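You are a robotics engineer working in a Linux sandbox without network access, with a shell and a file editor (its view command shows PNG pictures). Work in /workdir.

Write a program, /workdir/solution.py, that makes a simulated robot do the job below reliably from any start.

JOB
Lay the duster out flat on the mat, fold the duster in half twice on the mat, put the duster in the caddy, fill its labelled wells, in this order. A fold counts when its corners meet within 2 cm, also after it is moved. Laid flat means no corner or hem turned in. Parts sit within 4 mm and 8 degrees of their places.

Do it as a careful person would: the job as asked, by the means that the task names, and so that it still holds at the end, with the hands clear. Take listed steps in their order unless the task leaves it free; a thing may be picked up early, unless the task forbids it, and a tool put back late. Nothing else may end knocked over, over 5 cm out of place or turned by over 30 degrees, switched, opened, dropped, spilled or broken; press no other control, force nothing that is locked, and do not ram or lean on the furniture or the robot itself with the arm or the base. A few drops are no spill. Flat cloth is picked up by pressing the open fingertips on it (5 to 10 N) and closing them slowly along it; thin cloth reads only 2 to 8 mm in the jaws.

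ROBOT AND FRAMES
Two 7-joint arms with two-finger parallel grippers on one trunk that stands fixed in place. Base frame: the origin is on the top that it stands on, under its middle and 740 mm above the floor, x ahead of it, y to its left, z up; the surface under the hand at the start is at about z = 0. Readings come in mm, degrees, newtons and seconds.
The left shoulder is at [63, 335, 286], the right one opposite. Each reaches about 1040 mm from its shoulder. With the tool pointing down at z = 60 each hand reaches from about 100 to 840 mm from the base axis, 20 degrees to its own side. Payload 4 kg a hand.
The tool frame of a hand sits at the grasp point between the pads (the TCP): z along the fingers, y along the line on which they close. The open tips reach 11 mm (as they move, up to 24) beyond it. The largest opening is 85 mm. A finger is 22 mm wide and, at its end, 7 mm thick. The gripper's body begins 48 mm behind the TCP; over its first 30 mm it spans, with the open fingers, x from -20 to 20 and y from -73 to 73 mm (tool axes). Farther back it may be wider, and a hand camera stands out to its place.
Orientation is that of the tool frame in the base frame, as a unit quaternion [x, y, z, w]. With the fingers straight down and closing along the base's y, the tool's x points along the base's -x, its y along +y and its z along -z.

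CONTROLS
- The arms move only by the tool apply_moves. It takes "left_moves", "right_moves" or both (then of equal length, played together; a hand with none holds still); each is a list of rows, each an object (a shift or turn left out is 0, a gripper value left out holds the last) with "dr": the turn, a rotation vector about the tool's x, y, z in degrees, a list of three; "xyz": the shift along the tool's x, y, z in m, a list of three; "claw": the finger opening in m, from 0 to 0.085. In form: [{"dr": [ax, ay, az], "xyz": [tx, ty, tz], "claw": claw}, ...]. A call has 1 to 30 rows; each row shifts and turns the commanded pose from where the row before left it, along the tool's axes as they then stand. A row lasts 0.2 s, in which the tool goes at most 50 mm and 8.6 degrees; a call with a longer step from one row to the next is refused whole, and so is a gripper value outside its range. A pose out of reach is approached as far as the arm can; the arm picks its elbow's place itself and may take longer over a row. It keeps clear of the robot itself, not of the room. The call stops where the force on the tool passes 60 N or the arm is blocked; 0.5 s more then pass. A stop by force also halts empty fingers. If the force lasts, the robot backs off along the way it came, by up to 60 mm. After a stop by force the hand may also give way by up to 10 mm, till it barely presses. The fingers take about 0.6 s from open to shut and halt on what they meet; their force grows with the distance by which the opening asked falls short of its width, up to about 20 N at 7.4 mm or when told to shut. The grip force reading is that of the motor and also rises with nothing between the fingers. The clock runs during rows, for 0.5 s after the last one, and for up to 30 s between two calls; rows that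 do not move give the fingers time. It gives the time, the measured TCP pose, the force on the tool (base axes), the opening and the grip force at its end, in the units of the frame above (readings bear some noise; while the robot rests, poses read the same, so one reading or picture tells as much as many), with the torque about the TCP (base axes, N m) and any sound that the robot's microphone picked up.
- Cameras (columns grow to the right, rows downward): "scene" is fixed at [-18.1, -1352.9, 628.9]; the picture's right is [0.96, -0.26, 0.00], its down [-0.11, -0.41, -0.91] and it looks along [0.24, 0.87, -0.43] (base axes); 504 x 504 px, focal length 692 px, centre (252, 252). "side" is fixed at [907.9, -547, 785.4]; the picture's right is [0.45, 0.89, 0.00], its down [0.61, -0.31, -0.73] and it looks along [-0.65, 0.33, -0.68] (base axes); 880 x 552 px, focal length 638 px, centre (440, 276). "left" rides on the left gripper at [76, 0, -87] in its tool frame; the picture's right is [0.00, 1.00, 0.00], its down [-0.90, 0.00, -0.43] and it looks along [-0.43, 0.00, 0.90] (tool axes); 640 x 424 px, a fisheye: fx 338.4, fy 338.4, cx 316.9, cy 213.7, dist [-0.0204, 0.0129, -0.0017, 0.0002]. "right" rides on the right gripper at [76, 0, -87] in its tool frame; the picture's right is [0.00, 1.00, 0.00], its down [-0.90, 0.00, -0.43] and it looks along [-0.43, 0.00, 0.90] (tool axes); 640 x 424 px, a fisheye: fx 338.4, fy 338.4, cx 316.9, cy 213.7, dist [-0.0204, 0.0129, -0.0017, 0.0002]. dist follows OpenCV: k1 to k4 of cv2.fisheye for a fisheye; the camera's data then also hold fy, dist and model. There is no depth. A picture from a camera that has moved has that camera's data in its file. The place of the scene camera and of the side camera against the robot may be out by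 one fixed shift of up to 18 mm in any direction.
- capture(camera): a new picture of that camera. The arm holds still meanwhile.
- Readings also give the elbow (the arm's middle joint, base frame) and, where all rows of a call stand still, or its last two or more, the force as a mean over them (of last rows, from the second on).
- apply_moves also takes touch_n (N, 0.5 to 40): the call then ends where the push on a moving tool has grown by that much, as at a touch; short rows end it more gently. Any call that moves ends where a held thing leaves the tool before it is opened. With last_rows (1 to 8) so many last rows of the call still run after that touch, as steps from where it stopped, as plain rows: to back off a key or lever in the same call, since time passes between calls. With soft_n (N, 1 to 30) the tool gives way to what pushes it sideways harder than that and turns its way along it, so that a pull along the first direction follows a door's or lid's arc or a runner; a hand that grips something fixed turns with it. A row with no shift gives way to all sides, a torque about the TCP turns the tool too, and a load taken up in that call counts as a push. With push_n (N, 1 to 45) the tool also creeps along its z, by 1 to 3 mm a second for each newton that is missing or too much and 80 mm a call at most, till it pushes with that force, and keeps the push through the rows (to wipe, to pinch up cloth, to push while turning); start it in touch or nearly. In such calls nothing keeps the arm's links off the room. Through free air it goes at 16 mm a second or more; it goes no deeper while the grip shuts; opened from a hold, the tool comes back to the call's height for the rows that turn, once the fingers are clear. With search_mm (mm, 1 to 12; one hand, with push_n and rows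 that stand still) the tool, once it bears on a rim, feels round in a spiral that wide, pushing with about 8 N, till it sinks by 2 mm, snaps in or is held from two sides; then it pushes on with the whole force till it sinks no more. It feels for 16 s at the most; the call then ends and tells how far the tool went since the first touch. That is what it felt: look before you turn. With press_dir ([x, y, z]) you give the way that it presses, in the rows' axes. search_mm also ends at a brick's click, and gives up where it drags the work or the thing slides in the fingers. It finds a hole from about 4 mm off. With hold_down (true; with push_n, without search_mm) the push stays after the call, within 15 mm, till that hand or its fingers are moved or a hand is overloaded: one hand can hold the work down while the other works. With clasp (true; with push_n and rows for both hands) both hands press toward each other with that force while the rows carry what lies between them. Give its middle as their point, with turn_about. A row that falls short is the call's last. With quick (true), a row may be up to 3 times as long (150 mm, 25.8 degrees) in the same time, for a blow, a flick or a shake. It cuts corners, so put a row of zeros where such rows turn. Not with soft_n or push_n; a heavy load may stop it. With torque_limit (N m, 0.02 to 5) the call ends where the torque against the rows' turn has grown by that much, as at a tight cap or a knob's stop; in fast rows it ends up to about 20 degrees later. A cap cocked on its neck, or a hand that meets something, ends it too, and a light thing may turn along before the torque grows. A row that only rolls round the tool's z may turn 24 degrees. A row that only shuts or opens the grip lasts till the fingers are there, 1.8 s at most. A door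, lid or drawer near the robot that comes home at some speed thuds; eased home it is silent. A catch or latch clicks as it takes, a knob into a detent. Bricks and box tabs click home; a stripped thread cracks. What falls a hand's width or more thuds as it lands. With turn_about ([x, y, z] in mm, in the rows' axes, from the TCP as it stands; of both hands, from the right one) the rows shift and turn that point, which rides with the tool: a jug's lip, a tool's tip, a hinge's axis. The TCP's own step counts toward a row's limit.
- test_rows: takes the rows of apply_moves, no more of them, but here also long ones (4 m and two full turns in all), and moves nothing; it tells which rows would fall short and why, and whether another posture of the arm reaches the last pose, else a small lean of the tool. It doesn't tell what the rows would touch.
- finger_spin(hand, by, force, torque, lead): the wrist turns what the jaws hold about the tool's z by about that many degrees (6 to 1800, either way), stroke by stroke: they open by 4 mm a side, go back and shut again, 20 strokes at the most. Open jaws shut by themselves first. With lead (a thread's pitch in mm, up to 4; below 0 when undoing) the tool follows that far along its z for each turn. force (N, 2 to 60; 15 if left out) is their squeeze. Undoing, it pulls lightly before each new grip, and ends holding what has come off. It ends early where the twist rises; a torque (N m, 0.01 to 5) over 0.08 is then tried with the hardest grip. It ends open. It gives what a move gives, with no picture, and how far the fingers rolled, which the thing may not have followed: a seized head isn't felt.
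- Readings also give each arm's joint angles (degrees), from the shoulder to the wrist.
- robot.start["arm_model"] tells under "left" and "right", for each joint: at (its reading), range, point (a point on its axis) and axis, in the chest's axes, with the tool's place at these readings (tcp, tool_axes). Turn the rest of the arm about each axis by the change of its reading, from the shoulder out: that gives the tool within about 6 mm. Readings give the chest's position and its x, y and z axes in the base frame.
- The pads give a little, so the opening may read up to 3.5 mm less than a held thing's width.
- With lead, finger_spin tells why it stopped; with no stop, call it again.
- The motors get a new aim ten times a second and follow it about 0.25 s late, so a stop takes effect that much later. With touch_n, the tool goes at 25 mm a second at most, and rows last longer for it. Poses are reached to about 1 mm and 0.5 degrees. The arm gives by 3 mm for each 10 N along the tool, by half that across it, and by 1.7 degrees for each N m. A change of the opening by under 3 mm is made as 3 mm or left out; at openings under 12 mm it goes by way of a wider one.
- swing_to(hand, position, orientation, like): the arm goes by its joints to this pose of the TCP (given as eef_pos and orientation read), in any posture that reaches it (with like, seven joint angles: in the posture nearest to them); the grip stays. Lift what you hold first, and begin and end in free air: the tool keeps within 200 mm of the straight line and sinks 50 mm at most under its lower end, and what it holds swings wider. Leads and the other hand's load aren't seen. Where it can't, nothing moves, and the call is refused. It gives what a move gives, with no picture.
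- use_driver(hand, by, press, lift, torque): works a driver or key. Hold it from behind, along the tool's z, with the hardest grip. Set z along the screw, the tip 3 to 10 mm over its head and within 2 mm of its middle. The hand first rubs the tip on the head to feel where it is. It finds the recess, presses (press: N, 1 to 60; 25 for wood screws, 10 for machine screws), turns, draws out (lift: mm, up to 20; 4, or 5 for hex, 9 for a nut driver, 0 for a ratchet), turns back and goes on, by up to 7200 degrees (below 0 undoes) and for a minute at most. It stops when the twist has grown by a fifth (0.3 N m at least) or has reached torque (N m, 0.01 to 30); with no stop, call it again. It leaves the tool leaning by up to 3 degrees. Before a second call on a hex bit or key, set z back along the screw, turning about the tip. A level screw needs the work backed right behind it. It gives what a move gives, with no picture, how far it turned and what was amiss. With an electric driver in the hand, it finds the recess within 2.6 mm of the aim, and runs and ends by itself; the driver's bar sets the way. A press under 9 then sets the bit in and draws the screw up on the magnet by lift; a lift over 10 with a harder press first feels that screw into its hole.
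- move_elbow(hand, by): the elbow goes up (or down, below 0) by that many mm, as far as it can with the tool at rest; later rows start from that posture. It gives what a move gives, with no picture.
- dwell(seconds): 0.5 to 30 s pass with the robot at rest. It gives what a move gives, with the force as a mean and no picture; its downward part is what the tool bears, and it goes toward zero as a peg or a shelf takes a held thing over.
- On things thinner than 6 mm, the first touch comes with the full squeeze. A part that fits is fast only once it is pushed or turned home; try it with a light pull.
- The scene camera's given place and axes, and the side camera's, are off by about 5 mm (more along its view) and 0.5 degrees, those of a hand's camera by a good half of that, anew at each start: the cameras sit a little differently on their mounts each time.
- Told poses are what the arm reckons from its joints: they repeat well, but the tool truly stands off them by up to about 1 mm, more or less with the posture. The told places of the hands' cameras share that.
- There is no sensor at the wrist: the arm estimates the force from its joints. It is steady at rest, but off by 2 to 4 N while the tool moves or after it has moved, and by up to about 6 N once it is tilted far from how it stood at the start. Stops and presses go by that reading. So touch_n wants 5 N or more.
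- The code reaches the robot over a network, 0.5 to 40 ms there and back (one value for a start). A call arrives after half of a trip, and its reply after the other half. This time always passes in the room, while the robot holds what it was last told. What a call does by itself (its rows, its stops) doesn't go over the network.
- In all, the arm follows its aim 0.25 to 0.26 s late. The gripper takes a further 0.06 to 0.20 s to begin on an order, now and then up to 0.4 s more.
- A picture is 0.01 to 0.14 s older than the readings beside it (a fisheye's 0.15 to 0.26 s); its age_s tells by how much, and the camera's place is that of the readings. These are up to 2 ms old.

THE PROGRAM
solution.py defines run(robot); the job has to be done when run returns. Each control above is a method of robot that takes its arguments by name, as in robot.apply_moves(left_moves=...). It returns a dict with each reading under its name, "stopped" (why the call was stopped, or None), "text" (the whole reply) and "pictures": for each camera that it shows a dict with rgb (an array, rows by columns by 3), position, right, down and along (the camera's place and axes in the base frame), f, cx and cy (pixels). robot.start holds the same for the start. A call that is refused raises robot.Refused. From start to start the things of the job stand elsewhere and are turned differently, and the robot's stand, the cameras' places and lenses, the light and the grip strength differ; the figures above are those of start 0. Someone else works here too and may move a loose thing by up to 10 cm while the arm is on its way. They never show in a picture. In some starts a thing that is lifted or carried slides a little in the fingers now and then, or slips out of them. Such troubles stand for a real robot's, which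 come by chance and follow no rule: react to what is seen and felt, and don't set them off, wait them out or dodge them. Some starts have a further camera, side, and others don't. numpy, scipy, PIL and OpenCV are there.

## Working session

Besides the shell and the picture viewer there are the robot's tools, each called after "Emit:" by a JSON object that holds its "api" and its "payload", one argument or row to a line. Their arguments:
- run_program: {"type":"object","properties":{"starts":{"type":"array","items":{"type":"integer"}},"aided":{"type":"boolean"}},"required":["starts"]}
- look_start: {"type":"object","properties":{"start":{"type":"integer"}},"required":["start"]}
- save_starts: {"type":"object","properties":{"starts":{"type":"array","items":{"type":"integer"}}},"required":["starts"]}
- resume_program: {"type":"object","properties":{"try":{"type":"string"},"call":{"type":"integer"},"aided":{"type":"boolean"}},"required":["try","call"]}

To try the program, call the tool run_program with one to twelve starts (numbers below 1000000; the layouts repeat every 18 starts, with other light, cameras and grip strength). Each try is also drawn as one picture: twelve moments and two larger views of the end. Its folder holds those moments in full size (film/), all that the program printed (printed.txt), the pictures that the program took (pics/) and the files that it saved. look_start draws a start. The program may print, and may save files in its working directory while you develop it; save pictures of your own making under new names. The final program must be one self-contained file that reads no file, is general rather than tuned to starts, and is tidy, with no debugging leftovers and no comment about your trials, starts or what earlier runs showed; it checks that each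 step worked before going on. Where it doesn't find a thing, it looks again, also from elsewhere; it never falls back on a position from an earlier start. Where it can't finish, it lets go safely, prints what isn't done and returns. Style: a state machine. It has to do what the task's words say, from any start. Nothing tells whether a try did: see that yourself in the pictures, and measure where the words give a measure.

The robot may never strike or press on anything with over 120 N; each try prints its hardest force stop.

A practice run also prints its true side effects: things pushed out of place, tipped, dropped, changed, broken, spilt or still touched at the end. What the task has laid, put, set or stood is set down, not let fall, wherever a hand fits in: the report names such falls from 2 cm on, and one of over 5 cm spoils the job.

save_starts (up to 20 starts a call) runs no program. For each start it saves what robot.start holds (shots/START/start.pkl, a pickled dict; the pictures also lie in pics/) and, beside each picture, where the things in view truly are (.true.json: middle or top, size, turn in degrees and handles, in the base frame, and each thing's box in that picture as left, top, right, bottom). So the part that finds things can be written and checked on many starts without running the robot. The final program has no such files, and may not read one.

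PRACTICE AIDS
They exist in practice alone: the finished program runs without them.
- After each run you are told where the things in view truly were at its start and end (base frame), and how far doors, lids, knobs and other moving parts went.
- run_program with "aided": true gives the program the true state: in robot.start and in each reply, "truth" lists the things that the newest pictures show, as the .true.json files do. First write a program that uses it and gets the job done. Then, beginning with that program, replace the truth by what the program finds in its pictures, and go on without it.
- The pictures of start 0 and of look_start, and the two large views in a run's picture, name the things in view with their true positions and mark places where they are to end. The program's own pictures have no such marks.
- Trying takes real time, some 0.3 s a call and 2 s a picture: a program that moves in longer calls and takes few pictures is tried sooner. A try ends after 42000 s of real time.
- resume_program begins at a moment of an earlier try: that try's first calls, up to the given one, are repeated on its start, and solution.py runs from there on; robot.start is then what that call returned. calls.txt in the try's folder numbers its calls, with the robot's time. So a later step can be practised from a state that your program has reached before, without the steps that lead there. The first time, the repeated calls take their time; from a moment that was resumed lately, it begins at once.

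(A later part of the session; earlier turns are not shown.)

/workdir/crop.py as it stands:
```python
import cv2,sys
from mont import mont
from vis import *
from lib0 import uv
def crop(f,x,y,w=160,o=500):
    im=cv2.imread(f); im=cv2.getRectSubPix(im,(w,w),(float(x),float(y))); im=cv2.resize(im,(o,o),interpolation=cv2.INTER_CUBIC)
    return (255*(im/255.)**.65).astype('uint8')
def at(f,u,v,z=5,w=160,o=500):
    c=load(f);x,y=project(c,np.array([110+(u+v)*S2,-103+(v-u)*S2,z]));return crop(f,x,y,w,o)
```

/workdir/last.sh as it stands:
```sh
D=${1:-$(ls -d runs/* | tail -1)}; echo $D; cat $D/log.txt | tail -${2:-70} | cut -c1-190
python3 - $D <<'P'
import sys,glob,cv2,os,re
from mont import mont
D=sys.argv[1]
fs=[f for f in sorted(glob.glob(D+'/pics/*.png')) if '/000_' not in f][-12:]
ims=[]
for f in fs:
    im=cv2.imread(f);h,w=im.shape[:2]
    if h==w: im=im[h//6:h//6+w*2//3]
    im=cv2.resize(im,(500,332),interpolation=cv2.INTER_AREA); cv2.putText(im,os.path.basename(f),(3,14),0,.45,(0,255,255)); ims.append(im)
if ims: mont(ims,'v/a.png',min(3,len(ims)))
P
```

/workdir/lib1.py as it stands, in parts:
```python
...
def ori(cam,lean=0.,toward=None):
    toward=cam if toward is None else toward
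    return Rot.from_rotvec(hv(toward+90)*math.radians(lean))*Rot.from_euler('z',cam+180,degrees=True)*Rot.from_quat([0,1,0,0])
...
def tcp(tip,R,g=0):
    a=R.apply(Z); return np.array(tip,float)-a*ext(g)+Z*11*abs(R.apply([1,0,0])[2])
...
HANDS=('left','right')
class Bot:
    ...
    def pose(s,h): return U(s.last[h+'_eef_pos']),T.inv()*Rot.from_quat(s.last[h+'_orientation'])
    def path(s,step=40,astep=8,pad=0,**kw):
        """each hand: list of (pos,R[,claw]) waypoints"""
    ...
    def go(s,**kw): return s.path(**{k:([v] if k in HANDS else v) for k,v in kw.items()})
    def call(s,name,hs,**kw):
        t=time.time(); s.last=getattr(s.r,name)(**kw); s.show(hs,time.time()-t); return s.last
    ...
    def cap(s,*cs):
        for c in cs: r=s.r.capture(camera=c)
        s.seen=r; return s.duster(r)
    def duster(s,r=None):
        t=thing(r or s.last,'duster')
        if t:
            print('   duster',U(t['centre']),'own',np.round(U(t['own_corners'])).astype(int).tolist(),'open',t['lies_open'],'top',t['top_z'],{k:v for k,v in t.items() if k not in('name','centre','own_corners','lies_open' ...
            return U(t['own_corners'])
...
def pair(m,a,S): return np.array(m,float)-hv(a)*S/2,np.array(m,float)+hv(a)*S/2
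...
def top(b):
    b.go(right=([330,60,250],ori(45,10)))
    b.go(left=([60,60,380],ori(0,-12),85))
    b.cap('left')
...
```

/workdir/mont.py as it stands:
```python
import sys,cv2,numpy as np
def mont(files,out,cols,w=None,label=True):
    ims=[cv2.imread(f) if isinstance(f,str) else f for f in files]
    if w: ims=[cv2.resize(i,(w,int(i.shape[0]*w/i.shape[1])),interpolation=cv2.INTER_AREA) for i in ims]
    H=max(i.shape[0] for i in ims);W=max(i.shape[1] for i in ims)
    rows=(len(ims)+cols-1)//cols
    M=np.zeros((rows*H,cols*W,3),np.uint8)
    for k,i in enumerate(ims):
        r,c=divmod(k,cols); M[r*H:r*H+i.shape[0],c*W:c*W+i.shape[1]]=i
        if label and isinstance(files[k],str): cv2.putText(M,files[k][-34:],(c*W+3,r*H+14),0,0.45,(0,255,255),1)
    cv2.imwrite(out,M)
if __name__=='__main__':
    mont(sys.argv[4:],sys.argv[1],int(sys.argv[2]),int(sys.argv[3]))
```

View /workdir/v/a.png

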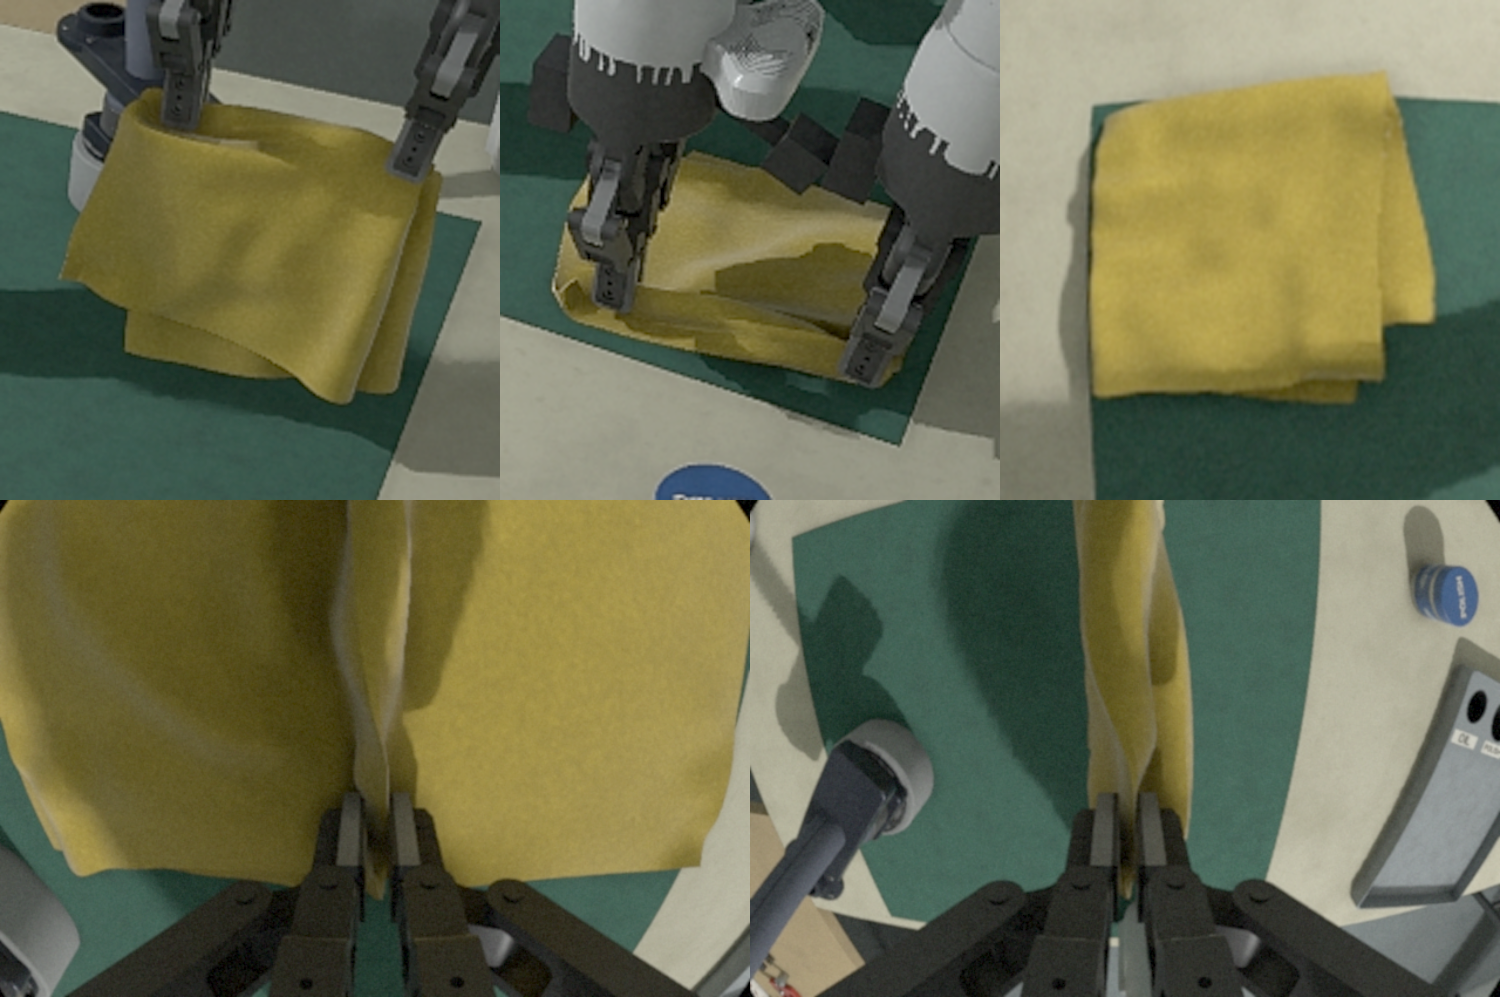

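```bash
cd /workdir && for i in 12 13 14 15 16 17; do echo "=== e$i"; cat e$i.py; done; for r in 018 019 020; do echo == $r; grep -v "^t=" runs/${r}_start4/log.txt | cut -c1-170 | head -40; done
```

```text
=== e12
def named(c):
    m=c.mean(0);return [c[np.argmax((c-m)@hv(a))]*[1,1,0] for a in(-135,-45,45,135)]
def run(robot):
    b=Bot(robot)
    A,Bc,C,D=named(b.duster(robot.start))
    b.go(left=([-50,-90,170],ori(-45),30),right=([270,-80,150],ori(45,35),30))
    tipgrip(b,'right',Bc,-45,ori(45,35))
    b.cap('right')
    A,Bc,C,D=named(b.duster())
    tipgrip(b,'left',A,-135,ori(-45))
    b.cap('left')
    l0=A+hv(45)*27;r0=Bc+hv(135)*27
    l1=D+hv(-45)*27+[3,-3,0];r1=C+hv(-135)*27+[-3,-3,0]
    L=[];Rr=[]
    for s,z,lean in[(.08,40,32),(.3,110,22),(.5,145,12),(.72,110,5),(.92,45,0),(1,14,0)]:
        RL=ori(-45+90*s);RR=ori(45-90*s,lean,45)
        l=l0+(l1-l0)*s;r=r0+(r1-r0)*s
        d=(r-l);n=np.linalg.norm(d);ex=max(0,n-308)*min(1,s*4);l=l+d/n*ex*.7;r=r-d/n*ex*.3
        L.append((tcp(l+Z*z,RL),RL));Rr.append((tcp(r+Z*z,RR),RR))
    b.path(left=L[:3],right=Rr[:3],step=20)
    b.cap('side')
    b.path(left=L[3:],right=Rr[3:],step=20)
    b.cap('side','left','right')
    b.go(left=(None,None,35),right=(None,None,35),pad=1);b.duster()
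    b.go(left=(b.pose('left')[0]+[0,0,120],None,60),right=(b.pose('right')[0]+[0,0,120],None,60))
    b.cap('left','right')
    top(b)
=== e13
def run(robot):
    b=Bot(robot)
    c=b.duster(robot.start)
    p=c[3]*[1,1,0];o=hv(135);R=ori(45)
    b.path(left=[(tcp(p-o*25+Z*60,R),R,0),(tcp(p-o*25+Z*9,R),R,0)]);b.duster()
    b.go(left=(tcp(p+o*8+Z*8,R),R,0),step=8);b.duster()
    slide(b,6,1,left=o*0)
    b.go(left=(b.pose('left')[0]+Z*90,None,60))
    b.cap('left')
=== e14
def named(c):
    m=c.mean(0);return [c[np.argmax((c-m)@hv(a))]*[1,1,0] for a in(-135,-45,45,135)]
INS=27;LAT=15;OP=30
def run(robot):
    b=Bot(robot)
    A,Bc,C,D=named(b.duster(robot.start))
    b.go(left=([-50,-90,170],ori(0),OP),right=([270,-80,150],ori(0,35),OP))
    tipgrip(b,'right',Bc+[-LAT,0,0],-90,ori(0,35),OP,INS)
    tipgrip(b,'left',A+[LAT,0,0],-90,ori(0),OP,INS)
    b.cap('left','right')
    l0=A+[LAT,INS,0];r0=Bc+[-LAT,INS,0]
    l1=D+[LAT,-INS+5,0];r1=C+[-LAT,-INS+5,0]
    L=[];Rr=[]
    for s,z,lean in[(.08,40,32),(.3,110,22),(.5,145,12),(.72,110,5),(.92,45,0),(1,14,0)]:
        RL=ori(0);RR=ori(0,lean)
        l=l0+(l1-l0)*s;r=r0+(r1-r0)*s
        d=(r-l);n=np.linalg.norm(d);ex=max(0,n-322)*min(1,s*4);l=l+d/n*ex*.5;r=r-d/n*ex*.5
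        L.append((tcp(l+Z*z,RL),RL));Rr.append((tcp(r+Z*z,RR),RR))
    b.path(left=L,right=Rr,step=20)
    b.cap('left','right')
    b.go(left=(None,None,35),right=(None,None,35),pad=1);b.duster()
    b.go(left=(b.pose('left')[0]+[0,0,80],None,60),right=(b.pose('right')[0]+[0,0,80],None,60))
    b.cap('left','right')
=== e15
def named(c):
    m=c.mean(0);return [c[np.argmax((c-m)@hv(a))]*[1,1,0] for a in(-135,-45,45,135)]
INS=27;LAT=45;OP=30
def run(robot):
    b=Bot(robot)
    A,Bc,C,D=named(b.duster(robot.start))
    b.go(left=([-50,-90,170],ori(0),OP),right=([270,-80,150],ori(0,38),OP))
    tipgrip(b,'right',Bc+[-LAT,0,0],-90,ori(0,38),OP,INS)
    tipgrip(b,'left',A+[LAT,0,0],-90,ori(0),OP,INS)
    b.cap('left','right')
    l0=A+[LAT,INS,0];r0=Bc+[-LAT,INS,0]
    l1=D+[LAT,-INS,0];r1=C+[-LAT,-INS,0]
    L=[];Rr=[]
    for s,z,lean in[(.08,40,36),(.3,110,25),(.5,145,12),(.72,110,5),(.92,45,0),(1,14,0)]:
        RL=ori(0);RR=ori(0,lean)
        l=l0+(l1-l0)*s;r=r0+(r1-r0)*s
        d=(r-l);n=np.linalg.norm(d);ex=max(0,n-264)*min(1,s*4);l=l+d/n*ex*.5;r=r-d/n*ex*.5
        L.append((tcp(l+Z*z,RL),RL));Rr.append((tcp(r+Z*z,RR),RR))
    b.path(left=L,right=Rr,step=20)
    b.cap('left','right')
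    b.go(left=(None,None,35),right=(None,None,35),pad=1);b.duster()
    b.go(left=(b.pose('left')[0]+[0,0,80],None,60),right=(b.pose('right')[0]+[0,0,80],None,60))
    b.cap('left','right')
    top(b)
=== e16
def run(robot):
    b=Bot(robot)
    c=b.duster(robot.start)
    b.go(left=([-80,220,300],ori(0),85))
    R=ori(90,6,0)
    b.go(right=([250,130,120],R,36))
    e=np.array([264,130,0]);f=np.array([-92,137,0])
    edgegrip(b,'right',e,0,R,36,32,zs=4)
    b.cap('right')
    p0=e-[32,0,0];p1=f+[32,0,0]
    W=[]
    for s,z,lean in[(.06,40,6),(.25,105,0),(.5,135,0),(.75,110,-5),(.94,55,-10),(1,16,-10)]:
        R=ori(90,lean,0);W.append((tcp(p0+(p1-p0)*s+Z*z,R),R))
    b.path(right=W[:3],step=20)
    b.cap('side','left')
    b.path(right=W[3:5],step=20)
    b.cap('side')
    b.path(right=W[5:],step=20)
    b.cap('right')
    b.go(right=(None,None,35),pad=1);b.duster()
    b.go(right=(b.pose('right')[0]+[0,0,80],None,60))
    top(b)
=== e17
def run(robot):
    b=Bot(robot)
    c=b.duster(robot.start)
    pinch2(b,'right',c[1]+hv(-135)*50,ori(-45),64,7,d=hv(-135))
    c=b.duster()
    pinch2(b,'left',c[2]+hv(-45)*24,ori(45),50,7,zs=6,d=hv(-45))
    b.cap('left','right')
    b.go(left=(b.pose('left')[0]+[10,-10,70],None),right=(b.pose('right')[0]+[-10,-10,70],None),step=15)
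    b.cap('left','right','side')
== 018
   duster [ 84.1 139.3   5. ] own [[267, 226, 1], [266, 212, 2], [-88, 223, 3], [-78, 224, 22]] open 0.5 top 22.0 {}
   duster [ 85.6 139.3   5. ] own [[276, 206, 11], [266, 195, 8], [-87, 223, 3], [-77, 226, 20]] open 0.48 top 20.0 {}
   duster [ 85.6 139.3   5. ] own [[276, 206, 11], [266, 195, 8], [-87, 223, 3], [-77, 226, 20]] open 0.48 top 20.0 {}
   duster [ 60.1 142.1  23. ] own [[147, 181, 122], [203, 230, 10], [-87, 223, 3], [-77, 226, 21]] open 0.39 top 147.0 {}
   duster [ 37.5 145.   19. ] own [[-21, 221, 105], [149, 251, 1], [-87, 223, 3], [-77, 226, 21]] open 0.36 top 116.0 {}
   duster [ 37.5 145.   19. ] own [[-18, 222, 104], [149, 251, 1], [-87, 223, 3], [-77, 226, 21]] open 0.36 top 117.0 {}
   duster [ 36.8 144.2   9. ] own [[28, 218, 11], [149, 251, 1], [-87, 223, 3], [-76, 226, 21]] open 0.36 top 43.0 {}
   duster [ 36.8 144.2   9. ] own [[28, 218, 11], [149, 251, 1], [-87, 223, 3], [-76, 226, 21]] open 0.36 top 43.0 {}
== 019
   duster [ 84.1 139.3   5. ] own [[267, 226, 1], [266, 212, 2], [-88, 223, 3], [-78, 224, 22]] open 0.5 top 22.0 {}
   duster [ 96.2 145.7   6. ] own [[253, 212, 2], [250, 202, 1], [-81, 222, 3], [-71, 225, 21]] open 0.47 top 29.0 {}
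   duster [ 93.3 149.9   6. ] own [[253, 212, 2], [250, 202, 1], [-66, 209, 2], [-61, 225, 14]] open 0.47 top 27.0 {}
   duster [ 93.3 149.9   6. ] own [[253, 212, 2], [250, 202, 1], [-66, 209, 2], [-61, 225, 14]] open 0.47 top 27.0 {}
   duster [ 90.5 151.3  19. ] own [[222, 216, 75], [260, 218, 1], [-81, 225, 7], [-59, 218, 69]] open 0.46 top 96.0 {}
== 020
   duster [ 84.1 139.3   5. ] own [[267, 226, 1], [266, 212, 2], [-88, 223, 3], [-78, 224, 22]] open 0.5 top 22.0 {}
   duster [ 84.9 138.6   6. ] own [[231, 180, 3], [224, 169, 3], [-87, 223, 3], [-76, 225, 21]] open 0.46 top 32.0 {}
   duster [ 84.9 138.6   6. ] own [[231, 180, 3], [224, 169, 3], [-87, 223, 3], [-76, 225, 21]] open 0.46 top 32.0 {}
   duster [ 84.9 137.2   6. ] own [[231, 180, 3], [224, 169, 3], [-55, 194, 3], [-50, 190, 22]] open 0.45 top 32.0 {}
   duster [ 84.9 137.2   6. ] own [[231, 180, 3], [224, 169, 3], [-55, 194, 3], [-50, 190, 22]] open 0.45 top 32.0 {}
   duster [ 83.4 135.8  33. ] own [[221, 165, 58], [213, 158, 50], [-42, 193, 60], [-40, 180, 90]] open 0.4 top 99.0 {}
```

```bash
cd /workdir && cat > e22.py <<'E'
def run(robot):
    b=Bot(robot)
    c=b.duster(robot.start)
    RL=ori(90,10);RR=ori(90)
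    def W(*ws,op=0):
        o={'left':[],'right':[]}
        for u,v,z in ws:
            l,r=pair([u,v,z],-90,S);o['left'].append((tcp(l,RL,op),RL));o['right'].append((tcp(r,RR,op),RR))
        return o
    b.go(left=([77,230,150],RL,op),right=([130,50,150],RR,op))
    b.path(**W((77,141,60),(77,141,9),op=op))
    if mid:
        rows=[{}]*3+[{'claw':g/1000} for g in np.arange(op-6,mid-1,-6)]
        b.call('apply_moves',HANDS,left_moves=rows,right_moves=rows,push_n=push);b.duster()
        b.path(**W((77,141,rise),op=mid));b.duster()
        b.cap('right')
        b.go(left=(None,None,0),right=(None,None,0),pad=2);b.duster()
    else:
        rows=[{}]*3+[{'claw':g/1000} for g in list(range(op-6,11,-6))+[0]]+[{}]*3
        b.call('apply_moves',HANDS,left_moves=rows,right_moves=rows,push_n=push);b.duster()
    b.cap('right')
    b.path(**W((77,141,100),(77,141,195)),step=20)
    b.cap('side','right')
    b.path(**W((15,141,185),(65,141,135),(140,141,65),(200,141,14)),step=20)
    b.cap('side')
    b.go(left=(None,None,45),right=(None,None,45),pad=1);b.duster()
    b.go(left=(b.pose('left')[0]+[0,14,80],None,60),right=(b.pose('right')[0]+[0,0,80],None,60))
    b.cap('right')
E
(cat lib1.py e22.py; echo "S=128;op=44;mid=0;push=7") > solution.py
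```

```text
(no output)
```

Emit:
{"api": "resume_program", "payload": {
  "try": "021_start4",
  "call": 77,
  "aided": true
}}

```text
start 4: the program ran to its end; ended at 177 s after 12 calls; force stops 0; side effects: none; picture: runs/026_start4/film.png
truly, at the start (base frame, mm): duster middle [393.0, -526.0, 17.0], its own corners [[247.0, -512.0, 12.0], [364.0, -676.0, 5.0], [498.0, -587.0, 5.0], [402.0, -381.0, 5.0]], 34% lying open; mat top [110.0, -103.0, 2.0], turned 45.0 degrees; caddy top [391.0, -525.0, 4.0], turned 34.0 degrees; caddy middle [423.0, -503.0, 13.0], turned -56.0 degrees; tool oil dropper middle [174.0, -436.0, 54.0], turned -32.0 degrees; polish tin middle [396.0, -254.0, 23.0], turned 71.0 degrees; grease stick middle [266.0, -404.0, 40.0], turned 110.0 degrees; round brush middle [287.0, -322.0, 53.0], turned -50.0 degrees; deep twenty-four socket middle [585.0, -682.0, 33.0], turned -57.0 degrees; spark plug socket middle [641.0, -623.0, 32.0], turned -66.0 degrees; short thirty-two socket middle [524.0, -744.0, 19.0], turned 151.0 degrees; tall socket extension middle [639.0, -740.0, 63.0], turned -75.0 degrees; deep eighteen socket middle [576.0, -797.0, 33.0], turned 165.0 degrees; drive adaptor middle [705.0, -565.0, 20.0], turned -58.0 degrees; deep twenty-seven socket middle [699.0, -679.0, 33.0], turned -60.0 degrees; short twenty-four socket middle [756.0, -619.0, 19.0], turned 175.0 degrees
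truly, at the end (base frame, mm): duster middle [306.0, -77.0, 11.0], its own corners [[190.0, -125.0, 3.0], [246.0, -80.0, 3.0], [226.0, -38.0, 3.0], [184.0, -83.0, 3.0]], 31% lying open; mat top [110.0, -103.0, 2.0], turned 45.0 degrees; caddy top [391.0, -525.0, 4.0], turned 34.0 degrees; caddy middle [423.0, -503.0, 13.0], turned -56.0 degrees; tool oil dropper middle [601.0, -171.0, 54.0], turned 146.0 degrees; polish tin middle [488.0, -234.0, 23.0], turned 67.0 degrees; grease stick middle [652.0, -227.0, 40.0], turned -96.0 degrees; round brush middle [708.0, -276.0, 53.0], turned 85.0 degrees
```

```bash
cd /workdir && sh last.sh | cut -c1-130; cp v/a.png v/b.png; (cat lib1.py e22.py; echo "S=128;op=70;mid=28;rise=14;push=6") > solution.py
```

```text
runs/026_start4
   duster [ 72.1 134.4   5. ] own [[256, 49, 13], [251, 56, 1], [-103, 54, 3], [-96, 48, 7]] open 0.51 top 18.0 {}
t=157.3 rt=2 l [ 77.  231.  149.6] F=[0.2, 0.0, 0.0] gap=44.5 g=0.0 J=[ 49  26   8 106 -18  50 -75] elb=[-158  264  664] 
t=157.3 rt=2 r [130.   50.6 149.1] F=[1.4, -1.0, -0.2] gap=44.5 g=0.1 J=[  6  10 -42 134  11  39 -12] elb=[ 175 -146  701] 
t=158.9 rt=2 l [ 77.1 208.9  33.3] F=[1.0, 2.3, 1.2] gap=44.5 g=0.1 J=[ 48  39   3 112 -24  31 -70] elb=[-77 261 613] 
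t=158.9 rt=2 r [76.7 76.6 30.5] F=[-0.2, -1.2, 0.9] gap=44.5 g=0.1 J=[ 42  32 -17 138  38  15 -49] elb=[143  26 643] 
t=167.8 rt=60 l [ 77.9 207.7  29.4] F=[0.9, 2.7, 7.9] gap=7.6 g=16.9 J=[ 48  40   3 112 -24  31 -70] elb=[-72 262 609] 
t=167.8 rt=60 r [77.2 76.7 28. ] F=[-0.5, -1.4, 7.7] gap=2.8 g=3.8 J=[ 42  32 -16 138  39  14 -49] elb=[142  27 642] 
   duster [ 72.1 134.4   5. ] own [[237, 46, 14], [240, 55, 3], [-93, 58, 3], [-81, 48, 6]] open 0.47 top 21.0 {}
   duster [ 72.1 134.4   5. ] own [[237, 46, 14], [240, 55, 3], [-93, 58, 3], [-81, 48, 6]] open 0.47 top 21.0 {}
t=170.6 rt=16 l [ 75.2 208.6 217.7] F=[2.3, 2.9, -0.9] gap=3.9 g=7.7 J=[ 53  20  10 100 -15  61 -82] elb=[-198  256  681] 
t=170.6 rt=16 r [ 75.9  77.1 216. ] F=[-1.9, -1.3, -0.2] gap=2.8 g=3.2 J=[ 14   5 -44 121   5  55 -15] elb=[ 148 -171  705] 
   duster [ 71.4 160.5 111. ] own [[92, 55, 31], [120, 115, 3], [57, 129, 3], [56, 81, 30]] open 0.12 top 207.0 {}
t=174.7 rt=21 l [200.4 209.   40. ] F=[0.1, -0.5, 0.0] gap=3.9 g=7.4 J=[ 50  49   7  86 -20  48 -76] elb=[-26 251 563] 
t=174.7 rt=21 r [200.1  75.9  37.8] F=[-0.6, -0.2, 0.1] gap=2.8 g=3.2 J=[ 12  32 -22 136  38  19 -24] elb=[249 -13 644] 
   duster [123. 157.  12.] own [[71, 44, 4], [78, 112, 3], [39, 129, 3], [39, 69, 3]] open 0.29 top 29.0 {}
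t=176.2 rt=7 l [200.4 209.3  39.9] F=[0.2, -0.5, 0.4] gap=44.8 g=0.1 J=[ 50  48   7  86 -20  47 -76] elb=[-26 250 564] 
t=176.2 rt=7 r [200.   75.4  38. ] F=[0.2, -1.1, -0.5] gap=45.1 g=0.1 J=[ 12  32 -22 136  38  19 -23] elb=[248 -14 644] 
   duster [119.5 156.3  11. ] own [[72, 41, 3], [80, 112, 3], [36, 128, 3], [38, 66, 3]] open 0.3 top 37.0 {}
t=177.3 rt=3 l [200.5 223.8 120.9] F=[-0.1, -1.1, 0.4] gap=59.9 g=0.1 J=[ 49  42   8  82 -18  58 -78] elb=[-62 254 600] 
t=177.3 rt=3 r [199.5  75.8 118.1] F=[0.3, -0.6, -0.3] gap=60.5 g=0.1 J=[ -2  20 -40 130  22  36  -9] elb=[ 235 -105  682] 
   duster [120.2 157.   11. ] own [[72, 41, 3], [80, 112, 3], [36, 128, 3], [38, 66, 3]] open 0.31 top 35.0 {}
```

Emit:
{"api": "resume_program", "payload": {
  "try": "021_start4",
  "call": 77,
  "aided": true
}}

```text
start 4: the program ran to its end; ended at 175 s after 15 calls; force stops 0; side effects: none; picture: runs/027_start4/film.png
truly, at the start (base frame, mm): duster middle [393.0, -526.0, 17.0], its own corners [[247.0, -512.0, 12.0], [364.0, -676.0, 5.0], [498.0, -587.0, 5.0], [402.0, -381.0, 5.0]], 34% lying open; mat top [110.0, -103.0, 2.0], turned 45.0 degrees; caddy top [391.0, -525.0, 4.0], turned 34.0 degrees; caddy middle [423.0, -503.0, 13.0], turned -56.0 degrees; tool oil dropper middle [174.0, -436.0, 54.0], turned -32.0 degrees; polish tin middle [396.0, -254.0, 23.0], turned 71.0 degrees; grease stick middle [266.0, -404.0, 40.0], turned 110.0 degrees; round brush middle [287.0, -322.0, 53.0], turned -50.0 degrees; deep twenty-four socket middle [585.0, -682.0, 33.0], turned -57.0 degrees; spark plug socket middle [641.0, -623.0, 32.0], turned -66.0 degrees; short thirty-two socket middle [524.0, -744.0, 19.0], turned 151.0 degrees;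 tall socket extension middle [639.0, -740.0, 63.0], turned -75.0 degrees; deep eighteen socket middle [576.0, -797.0, 33.0], turned 165.0 degrees; drive adaptor middle [705.0, -565.0, 20.0], turned -58.0 degrees; deep twenty-seven socket middle [699.0, -679.0, 33.0], turned -60.0 degrees; short twenty-four socket middle [756.0, -619.0, 19.0], turned 175.0 degrees
truly, at the end (base frame, mm): duster middle [303.0, -113.0, 8.0], its own corners [[233.0, -154.0, 3.0], [200.0, -83.0, 3.0], [169.0, -122.0, 3.0], [176.0, -129.0, 6.0]], 29% lying open; mat top [110.0, -103.0, 2.0], turned 45.0 degrees; caddy top [391.0, -525.0, 4.0], turned 34.0 degrees; caddy middle [423.0, -503.0, 13.0], turned -56.0 degrees; tool oil dropper middle [601.0, -171.0, 54.0], turned 146.0 degrees; polish tin middle [488.0, -234.0, 23.0], turned 67.0 degrees; grease stick middle [652.0, -227.0, 40.0], turned -96.0 degrees; round brush middle [708.0, -276.0, 53.0], turned 85.0 degrees
```

```bash
cd /workdir && sh last.sh | cut -c1-130; python3 -c "
import cv2,numpy as np
cv2.imwrite('v/a.png',np.vstack([cv2.imread('v/b.png'),cv2.imread('v/a.png')]))"
```

```text
runs/027_start4
   duster [ 72.1 134.4   5. ] own [[256, 49, 13], [251, 56, 1], [-103, 54, 3], [-96, 48, 7]] open 0.51 top 18.0 {}
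t=157.3 rt=2 l [ 77.1 231.1 149.3] F=[0.4, 0.0, -0.1] gap=70.3 g=0.0 J=[ 49  26   8 106 -18  50 -75] elb=[-158  264  664] 
t=157.3 rt=2 r [129.8  50.3 148.3] F=[1.3, -1.0, -0.1] gap=70.3 g=0.1 J=[  6  10 -42 134  12  39 -12] elb=[ 175 -144  700] 
t=158.8 rt=2 l [ 77.1 207.3  28.1] F=[1.5, 2.8, 2.7] gap=70.3 g=0.1 J=[ 48  40   2 112 -24  30 -69] elb=[-72 264 609] 
t=158.8 rt=2 r [77.6 76.6 25.5] F=[-1.3, -2.3, 0.2] gap=70.3 g=0.1 J=[ 43  33 -15 138  40  12 -50] elb=[139  30 641] 
t=162.2 rt=14 l [ 77.7 207.5  28.6] F=[0.2, 3.4, 6.3] gap=26.0 g=2.5 J=[ 48  40   3 112 -24  31 -70] elb=[-72 262 609] 
t=162.2 rt=14 r [77.  77.7 27.9] F=[-1.2, -3.2, 7.1] gap=25.5 g=1.7 J=[ 44  32 -15 138  39  12 -50] elb=[137  27 643] 
   duster [ 71.4 133.6   5. ] own [[233, 47, 14], [229, 52, 3], [-83, 49, 3], [-76, 44, 7]] open 0.45 top 31.0 {}
t=163.0 rt=4 l [ 77.1 209.3  35.6] F=[1.0, 2.0, -1.8] gap=28.0 g=0.1 J=[ 48  39   3 112 -24  32 -70] elb=[-78 262 614] stopped in 
t=163.0 rt=4 r [78.1 77.1 36.1] F=[-0.5, -2.9, 1.0] gap=28.0 g=0.0 J=[ 40  32 -20 137  37  17 -47] elb=[151  20 646] stopped in ro
   duster [ 70.  133.6   6. ] own [[235, 52, 14], [231, 56, 3], [-85, 47, 3], [-78, 41, 7]] open 0.45 top 36.0 {}
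   duster [ 70.  133.6   6. ] own [[235, 52, 14], [231, 56, 3], [-85, 47, 3], [-78, 41, 7]] open 0.46 top 36.0 {}
t=164.5 rt=9 l [ 76.8 209.4  36.4] F=[0.2, 1.0, 1.8] gap=3.9 g=24.7 J=[ 48  39   3 112 -24  32 -70] elb=[-78 262 614] 
t=164.5 rt=9 r [77.1 77.7 37. ] F=[0.4, -1.2, 3.0] gap=3.9 g=24.8 J=[ 40  31 -20 137  37  17 -47] elb=[150  19 647] 
   duster [ 68.6 132.2   7. ] own [[225, 54, 14], [230, 66, 3], [-74, 38, 3], [-62, 32, 7]] open 0.44 top 36.0 {}
   duster [ 68.6 132.2   7. ] own [[225, 54, 14], [230, 66, 3], [-74, 38, 3], [-62, 32, 7]] open 0.44 top 36.0 {}
t=167.1 rt=17 l [ 76.9 209.3 219.9] F=[1.0, 0.3, -2.3] gap=3.6 g=25.3 J=[ 53  20   9 100 -15  61 -82] elb=[-197  257  681] 
t=167.1 rt=17 r [ 76.7  77.3 218. ] F=[0.3, 0.1, -1.3] gap=3.1 g=25.1 J=[ 13   5 -44 121   4  55 -14] elb=[ 148 -173  705] 
   duster [ 73.5 132.9 124. ] own [[86, 57, 42], [72, 83, 27], [65, 37, 34], [61, 37, 48]] open 0.07 top 217.0 {}
t=171.2 rt=28 l [200.  208.7  40.9] F=[-1.3, -1.9, 1.8] gap=3.6 g=24.5 J=[ 50  49   6  85 -20  48 -77] elb=[-26 250 563] 
t=171.2 rt=28 r [201.6  76.3  40.9] F=[0.1, 1.1, 9.6] gap=3.9 g=24.7 J=[ 12  31 -23 136  38  19 -23] elb=[249 -18 647] 
   duster [139.3 130.8   9. ] own [[121, 52, 3], [47, 80, 3], [52, 30, 3], [62, 30, 6]] open 0.25 top 39.0 {}
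t=173.9 rt=13 l [199.2 209.1  39.2] F=[-0.2, -0.5, -0.1] gap=45.1 g=0.1 J=[ 50  49   6  86 -20  48 -77] elb=[-26 250 563] 
t=173.9 rt=13 r [202.   77.   42.1] F=[-1.0, -0.5, 0.5] gap=45.6 g=0.0 J=[ 11  31 -23 136  38  19 -23] elb=[251 -20 647] 
   duster [142.1 129.4   8. ] own [[123, 51, 3], [49, 78, 3], [54, 28, 3], [65, 28, 6]] open 0.28 top 33.0 {}
t=175.0 rt=4 l [199.6 223.4 120.1] F=[0.2, -0.1, 0.4] gap=59.9 g=0.1 J=[ 49  42   8  82 -18  58 -78] elb=[-61 256 599] 
t=175.0 rt=4 r [200.7  75.6 118.6] F=[0.2, -0.3, -0.8] gap=60.5 g=0.0 J=[ -2  20 -39 131  22  36  -9] elb=[ 233 -105  683] 
   duster [143.5 129.4   8. ] own [[123, 51, 3], [49, 78, 3], [55, 28, 3], [65, 28, 6]] open 0.29 top 24.0 {}
```

View /workdir/v/a.png

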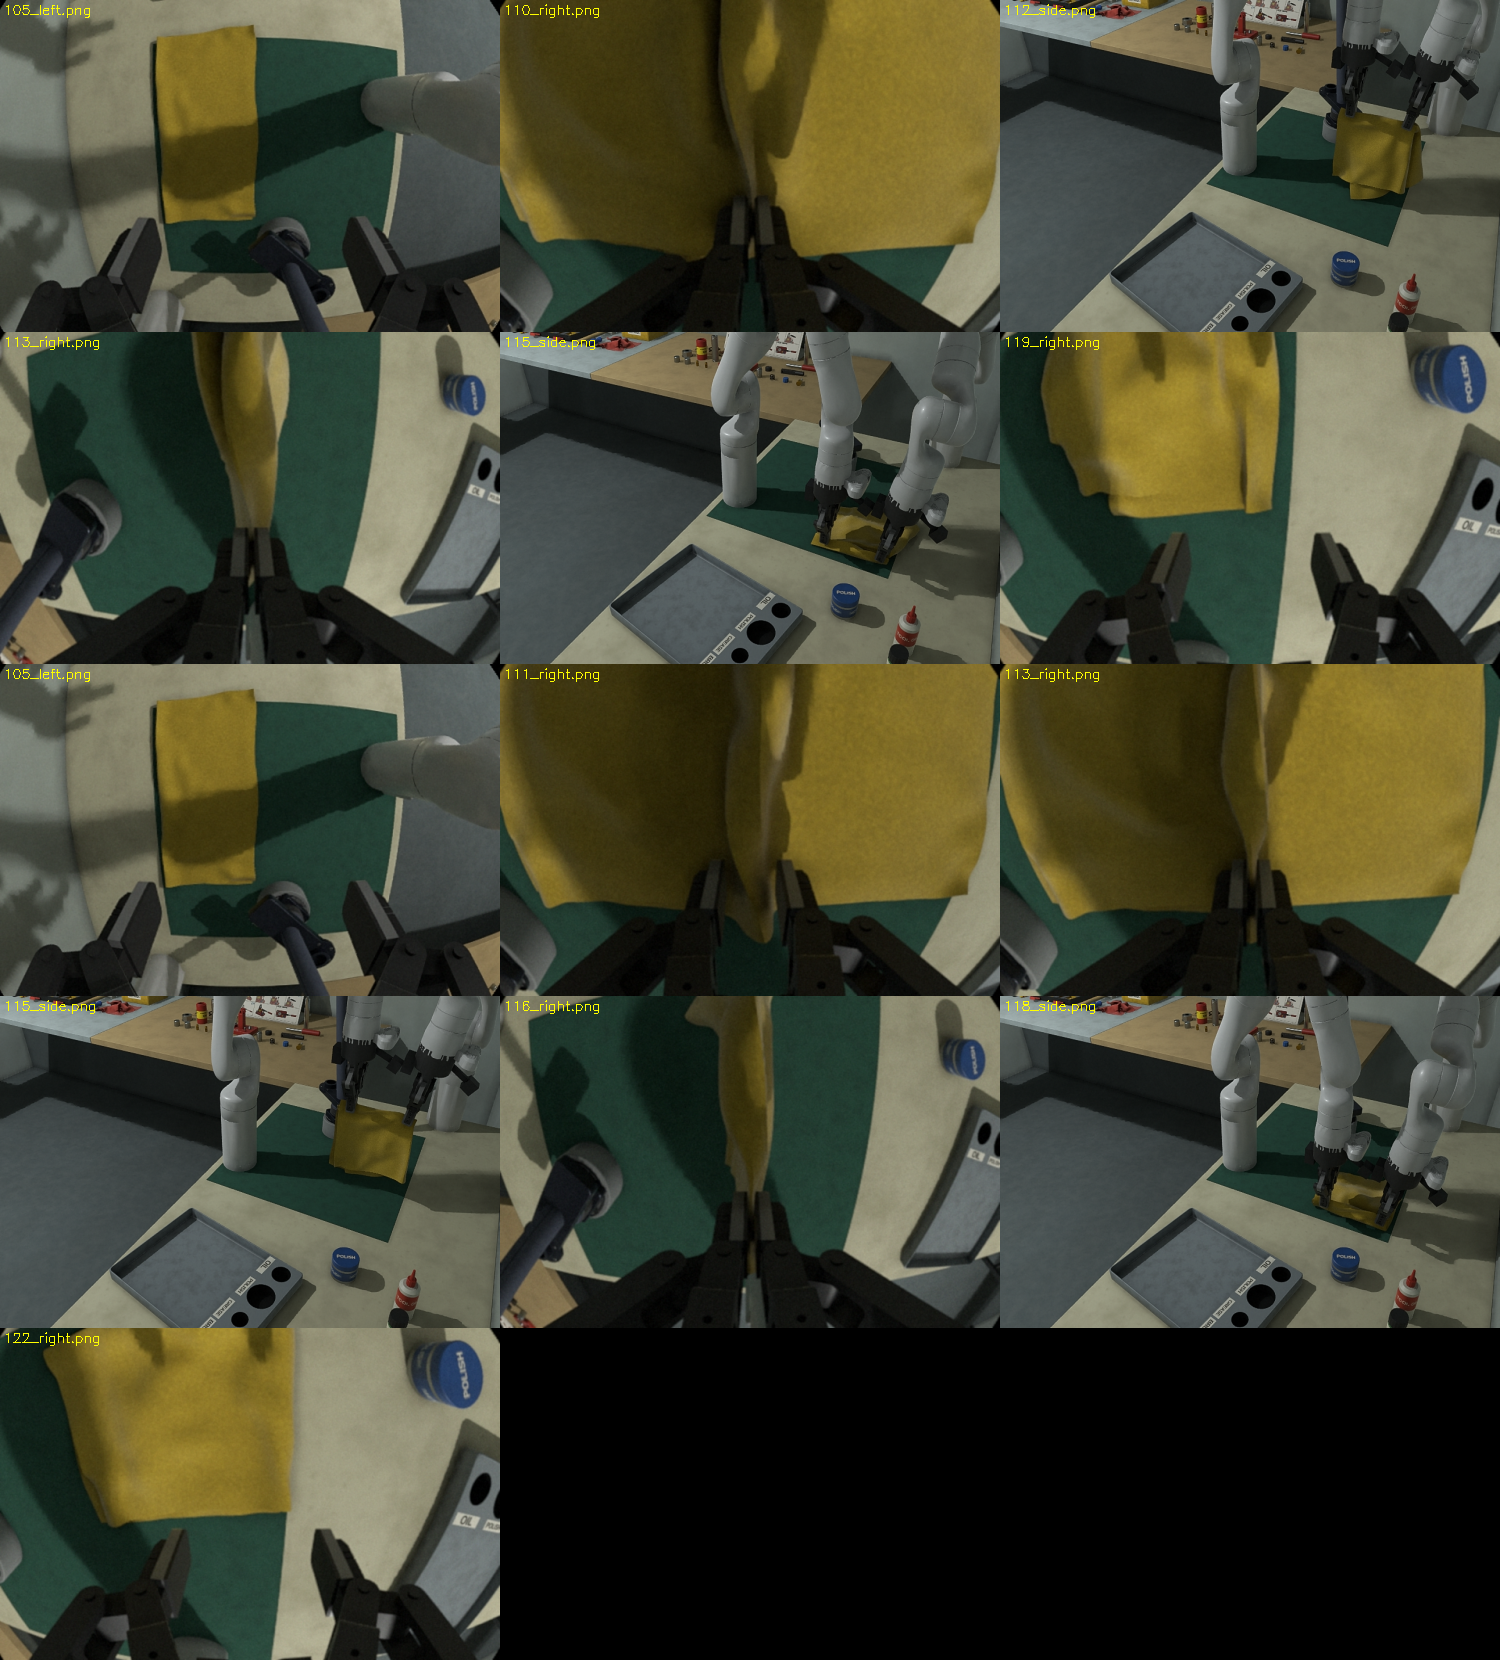

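```bash
cd /workdir && grep -h stopped runs/*/log.txt | sed 's/.*stopped/stopped/' | sort | uniq -c; python3 - <<'E'
from crop import *
D='runs/027_start4/pics/'
import cv2
def g(f):
    im=cv2.imread(D+f); return (255*(cv2.resize(im,(750,497))/255.)**.65).astype('uint8')
a=[at(D+'115_side.png',77,141,120,220,500),at(D+'118_side.png',140,141,20,200,500),at('runs/026_start4/pics/112_side.png',77,141,120,220,500)]
import numpy as np
cv2.imwrite('v/a.png',np.vstack([np.hstack(a),np.hstack([g('111_right.png'),g('113_right.png')])]))
E
```

```text
      2 stopped in row 1 (left hand): the arm was blocked (upper arm on something outside); the commanded pose is now the measured one
      2 stopped in row 1 (right hand): the held thing left the tool; the commanded pose is now the measured one
      1 stopped in row 9 (right hand): the held thing left the tool; the commanded pose is now the measured one
```

View /workdir/v/a.png

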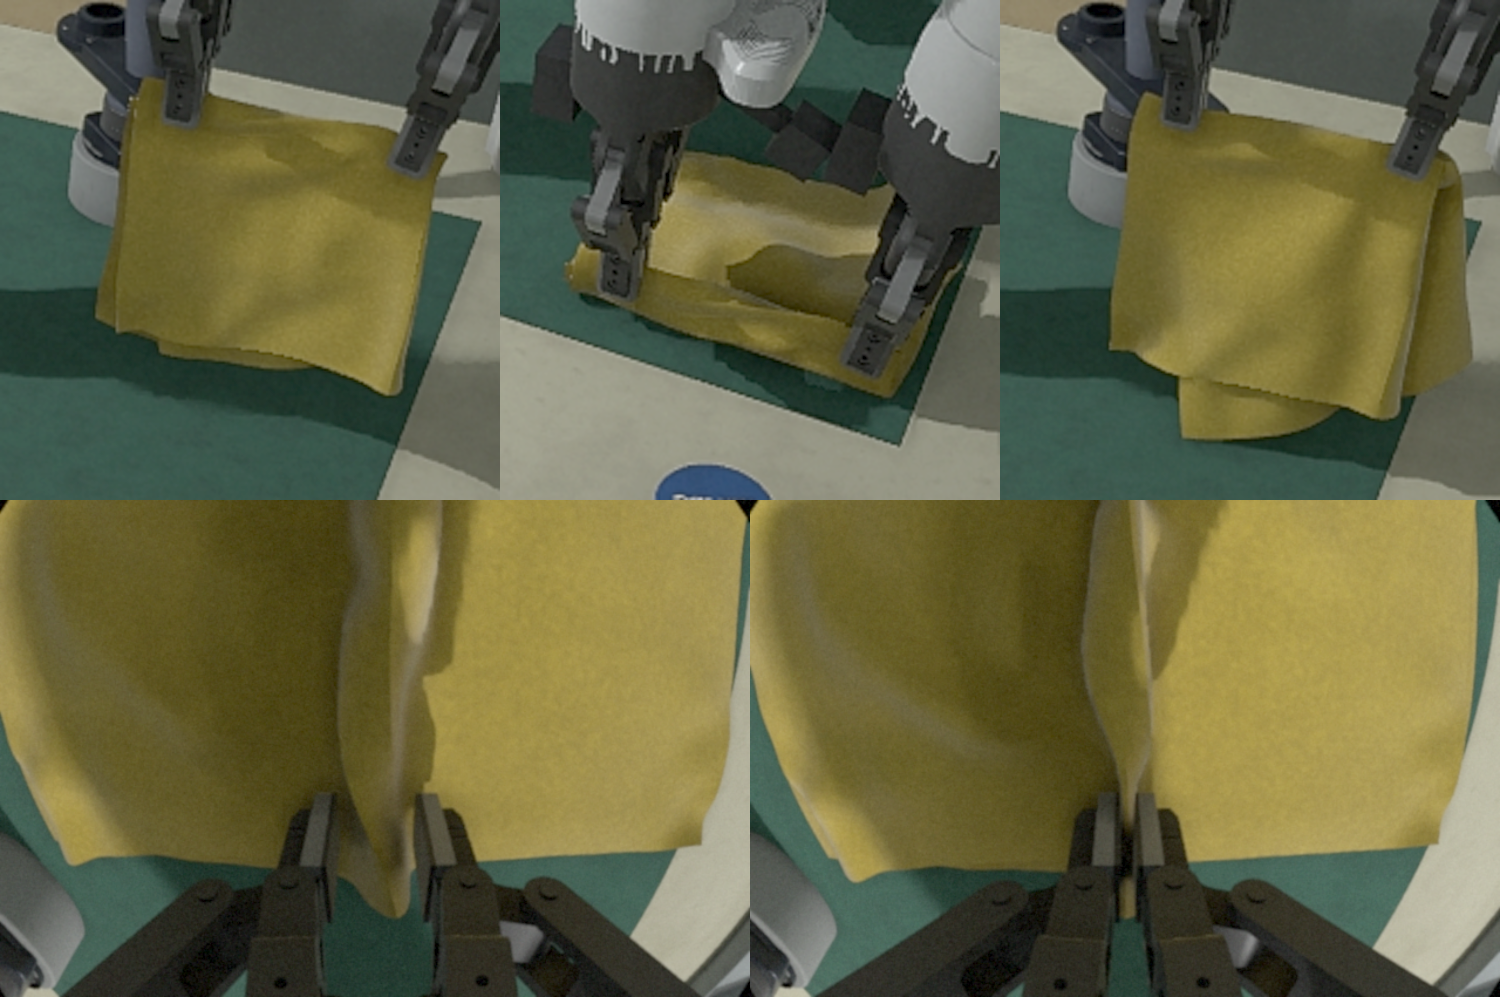

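```bash
cd /workdir && cat > e22.py <<'E'
def run(robot):
    b=Bot(robot)
    c=b.duster(robot.start)
    RL=ori(90,10);RR=ori(90)
    def W(*ws,op=0,c=None):
        o={'left':[],'right':[]}
        for u,v,z in ws:
            l,r=pair([u,v,z],-90,S);o['left'].append((tcp(l,RL,op),RL,c));o['right'].append((tcp(r,RR,op),RR,c))
        return o
    b.go(left=([77,230,150],RL,op),right=([130,50,150],RR,op))
    b.path(**W((u0,141,60),(u0,141,9),op=op))
    if mid:
        rows=[{}]*3+[{'claw':g/1000} for g in np.linspace(op,mid,7)[1:]]
        b.call('apply_moves',HANDS,left_moves=rows,right_moves=rows,push_n=push);b.duster()
        b.path(**W((u0,141,rise),op=mid));b.duster()
        b.cap('right')
        b.go(left=(None,None,0),right=(None,None,0),pad=2);b.duster()
    else:
        rows=[{}]*3+[{'claw':g/1000} for g in list(range(op-6,11,-6))+[0]]+[{}]*3
        b.call('apply_moves',HANDS,left_moves=rows,right_moves=rows,push_n=push);b.duster()
    b.cap('right')
    b.path(**W((u0,141,100),(u0,141,195)),step=20)
    b.cap('side','right')
    b.path(**W((250,141,190),(185,141,155),(115,141,105),(45,141,50),(-10,141,16)),step=20)
    b.cap('side')
    b.go(left=(None,None,45),right=(None,None,45),pad=1);b.duster()
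    b.go(left=(b.pose('left')[0]+[0,14,80],None,60),right=(b.pose('right')[0]+[0,0,80],None,60))
    top(b)
E
(cat lib1.py e22.py; echo "u0=76;S=128;op=54;mid=17;rise=9;push=6") > solution.py
```

```text
(no output)
```

Emit:
{"api": "resume_program", "payload": {
  "try": "021_start4",
  "call": 77,
  "aided": true
}}

```text
start 4: the program ran to its end; ended at 187 s after 17 calls; force stops 0; side effects: none; picture: runs/028_start4/film.png
truly, at the start (base frame, mm): duster middle [393.0, -526.0, 17.0], its own corners [[247.0, -512.0, 12.0], [364.0, -676.0, 5.0], [498.0, -587.0, 5.0], [402.0, -381.0, 5.0]], 34% lying open; mat top [110.0, -103.0, 2.0], turned 45.0 degrees; caddy top [391.0, -525.0, 4.0], turned 34.0 degrees; caddy middle [423.0, -503.0, 13.0], turned -56.0 degrees; tool oil dropper middle [174.0, -436.0, 54.0], turned -32.0 degrees; polish tin middle [396.0, -254.0, 23.0], turned 71.0 degrees; grease stick middle [266.0, -404.0, 40.0], turned 110.0 degrees; round brush middle [287.0, -322.0, 53.0], turned -50.0 degrees; deep twenty-four socket middle [585.0, -682.0, 33.0], turned -57.0 degrees; spark plug socket middle [641.0, -623.0, 32.0], turned -66.0 degrees; short thirty-two socket middle [524.0, -744.0, 19.0], turned 151.0 degrees; tall socket extension middle [639.0, -740.0, 63.0], turned -75.0 degrees; deep eighteen socket middle [576.0, -797.0, 33.0], turned 165.0 degrees; drive adaptor middle [705.0, -565.0, 20.0], turned -58.0 degrees; deep twenty-seven socket middle [699.0, -679.0, 33.0], turned -60.0 degrees; short twenty-four socket middle [756.0, -619.0, 19.0], turned 175.0 degrees
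truly, at the end (base frame, mm): duster middle [247.0, -44.0, 7.0], its own corners [[252.0, -177.0, 8.0], [267.0, -165.0, 4.0], [264.0, -153.0, 3.0], [238.0, -155.0, 3.0]], 27% lying open; mat top [110.0, -103.0, 2.0], turned 45.0 degrees; caddy top [391.0, -525.0, 4.0], turned 34.0 degrees; caddy middle [423.0, -503.0, 13.0], turned -56.0 degrees; tool oil dropper middle [601.0, -171.0, 54.0], turned 146.0 degrees; polish tin middle [488.0, -234.0, 23.0], turned 67.0 degrees; grease stick middle [652.0, -227.0, 40.0], turned -96.0 degrees; round brush middle [708.0, -276.0, 53.0], turned 85.0 degrees
```

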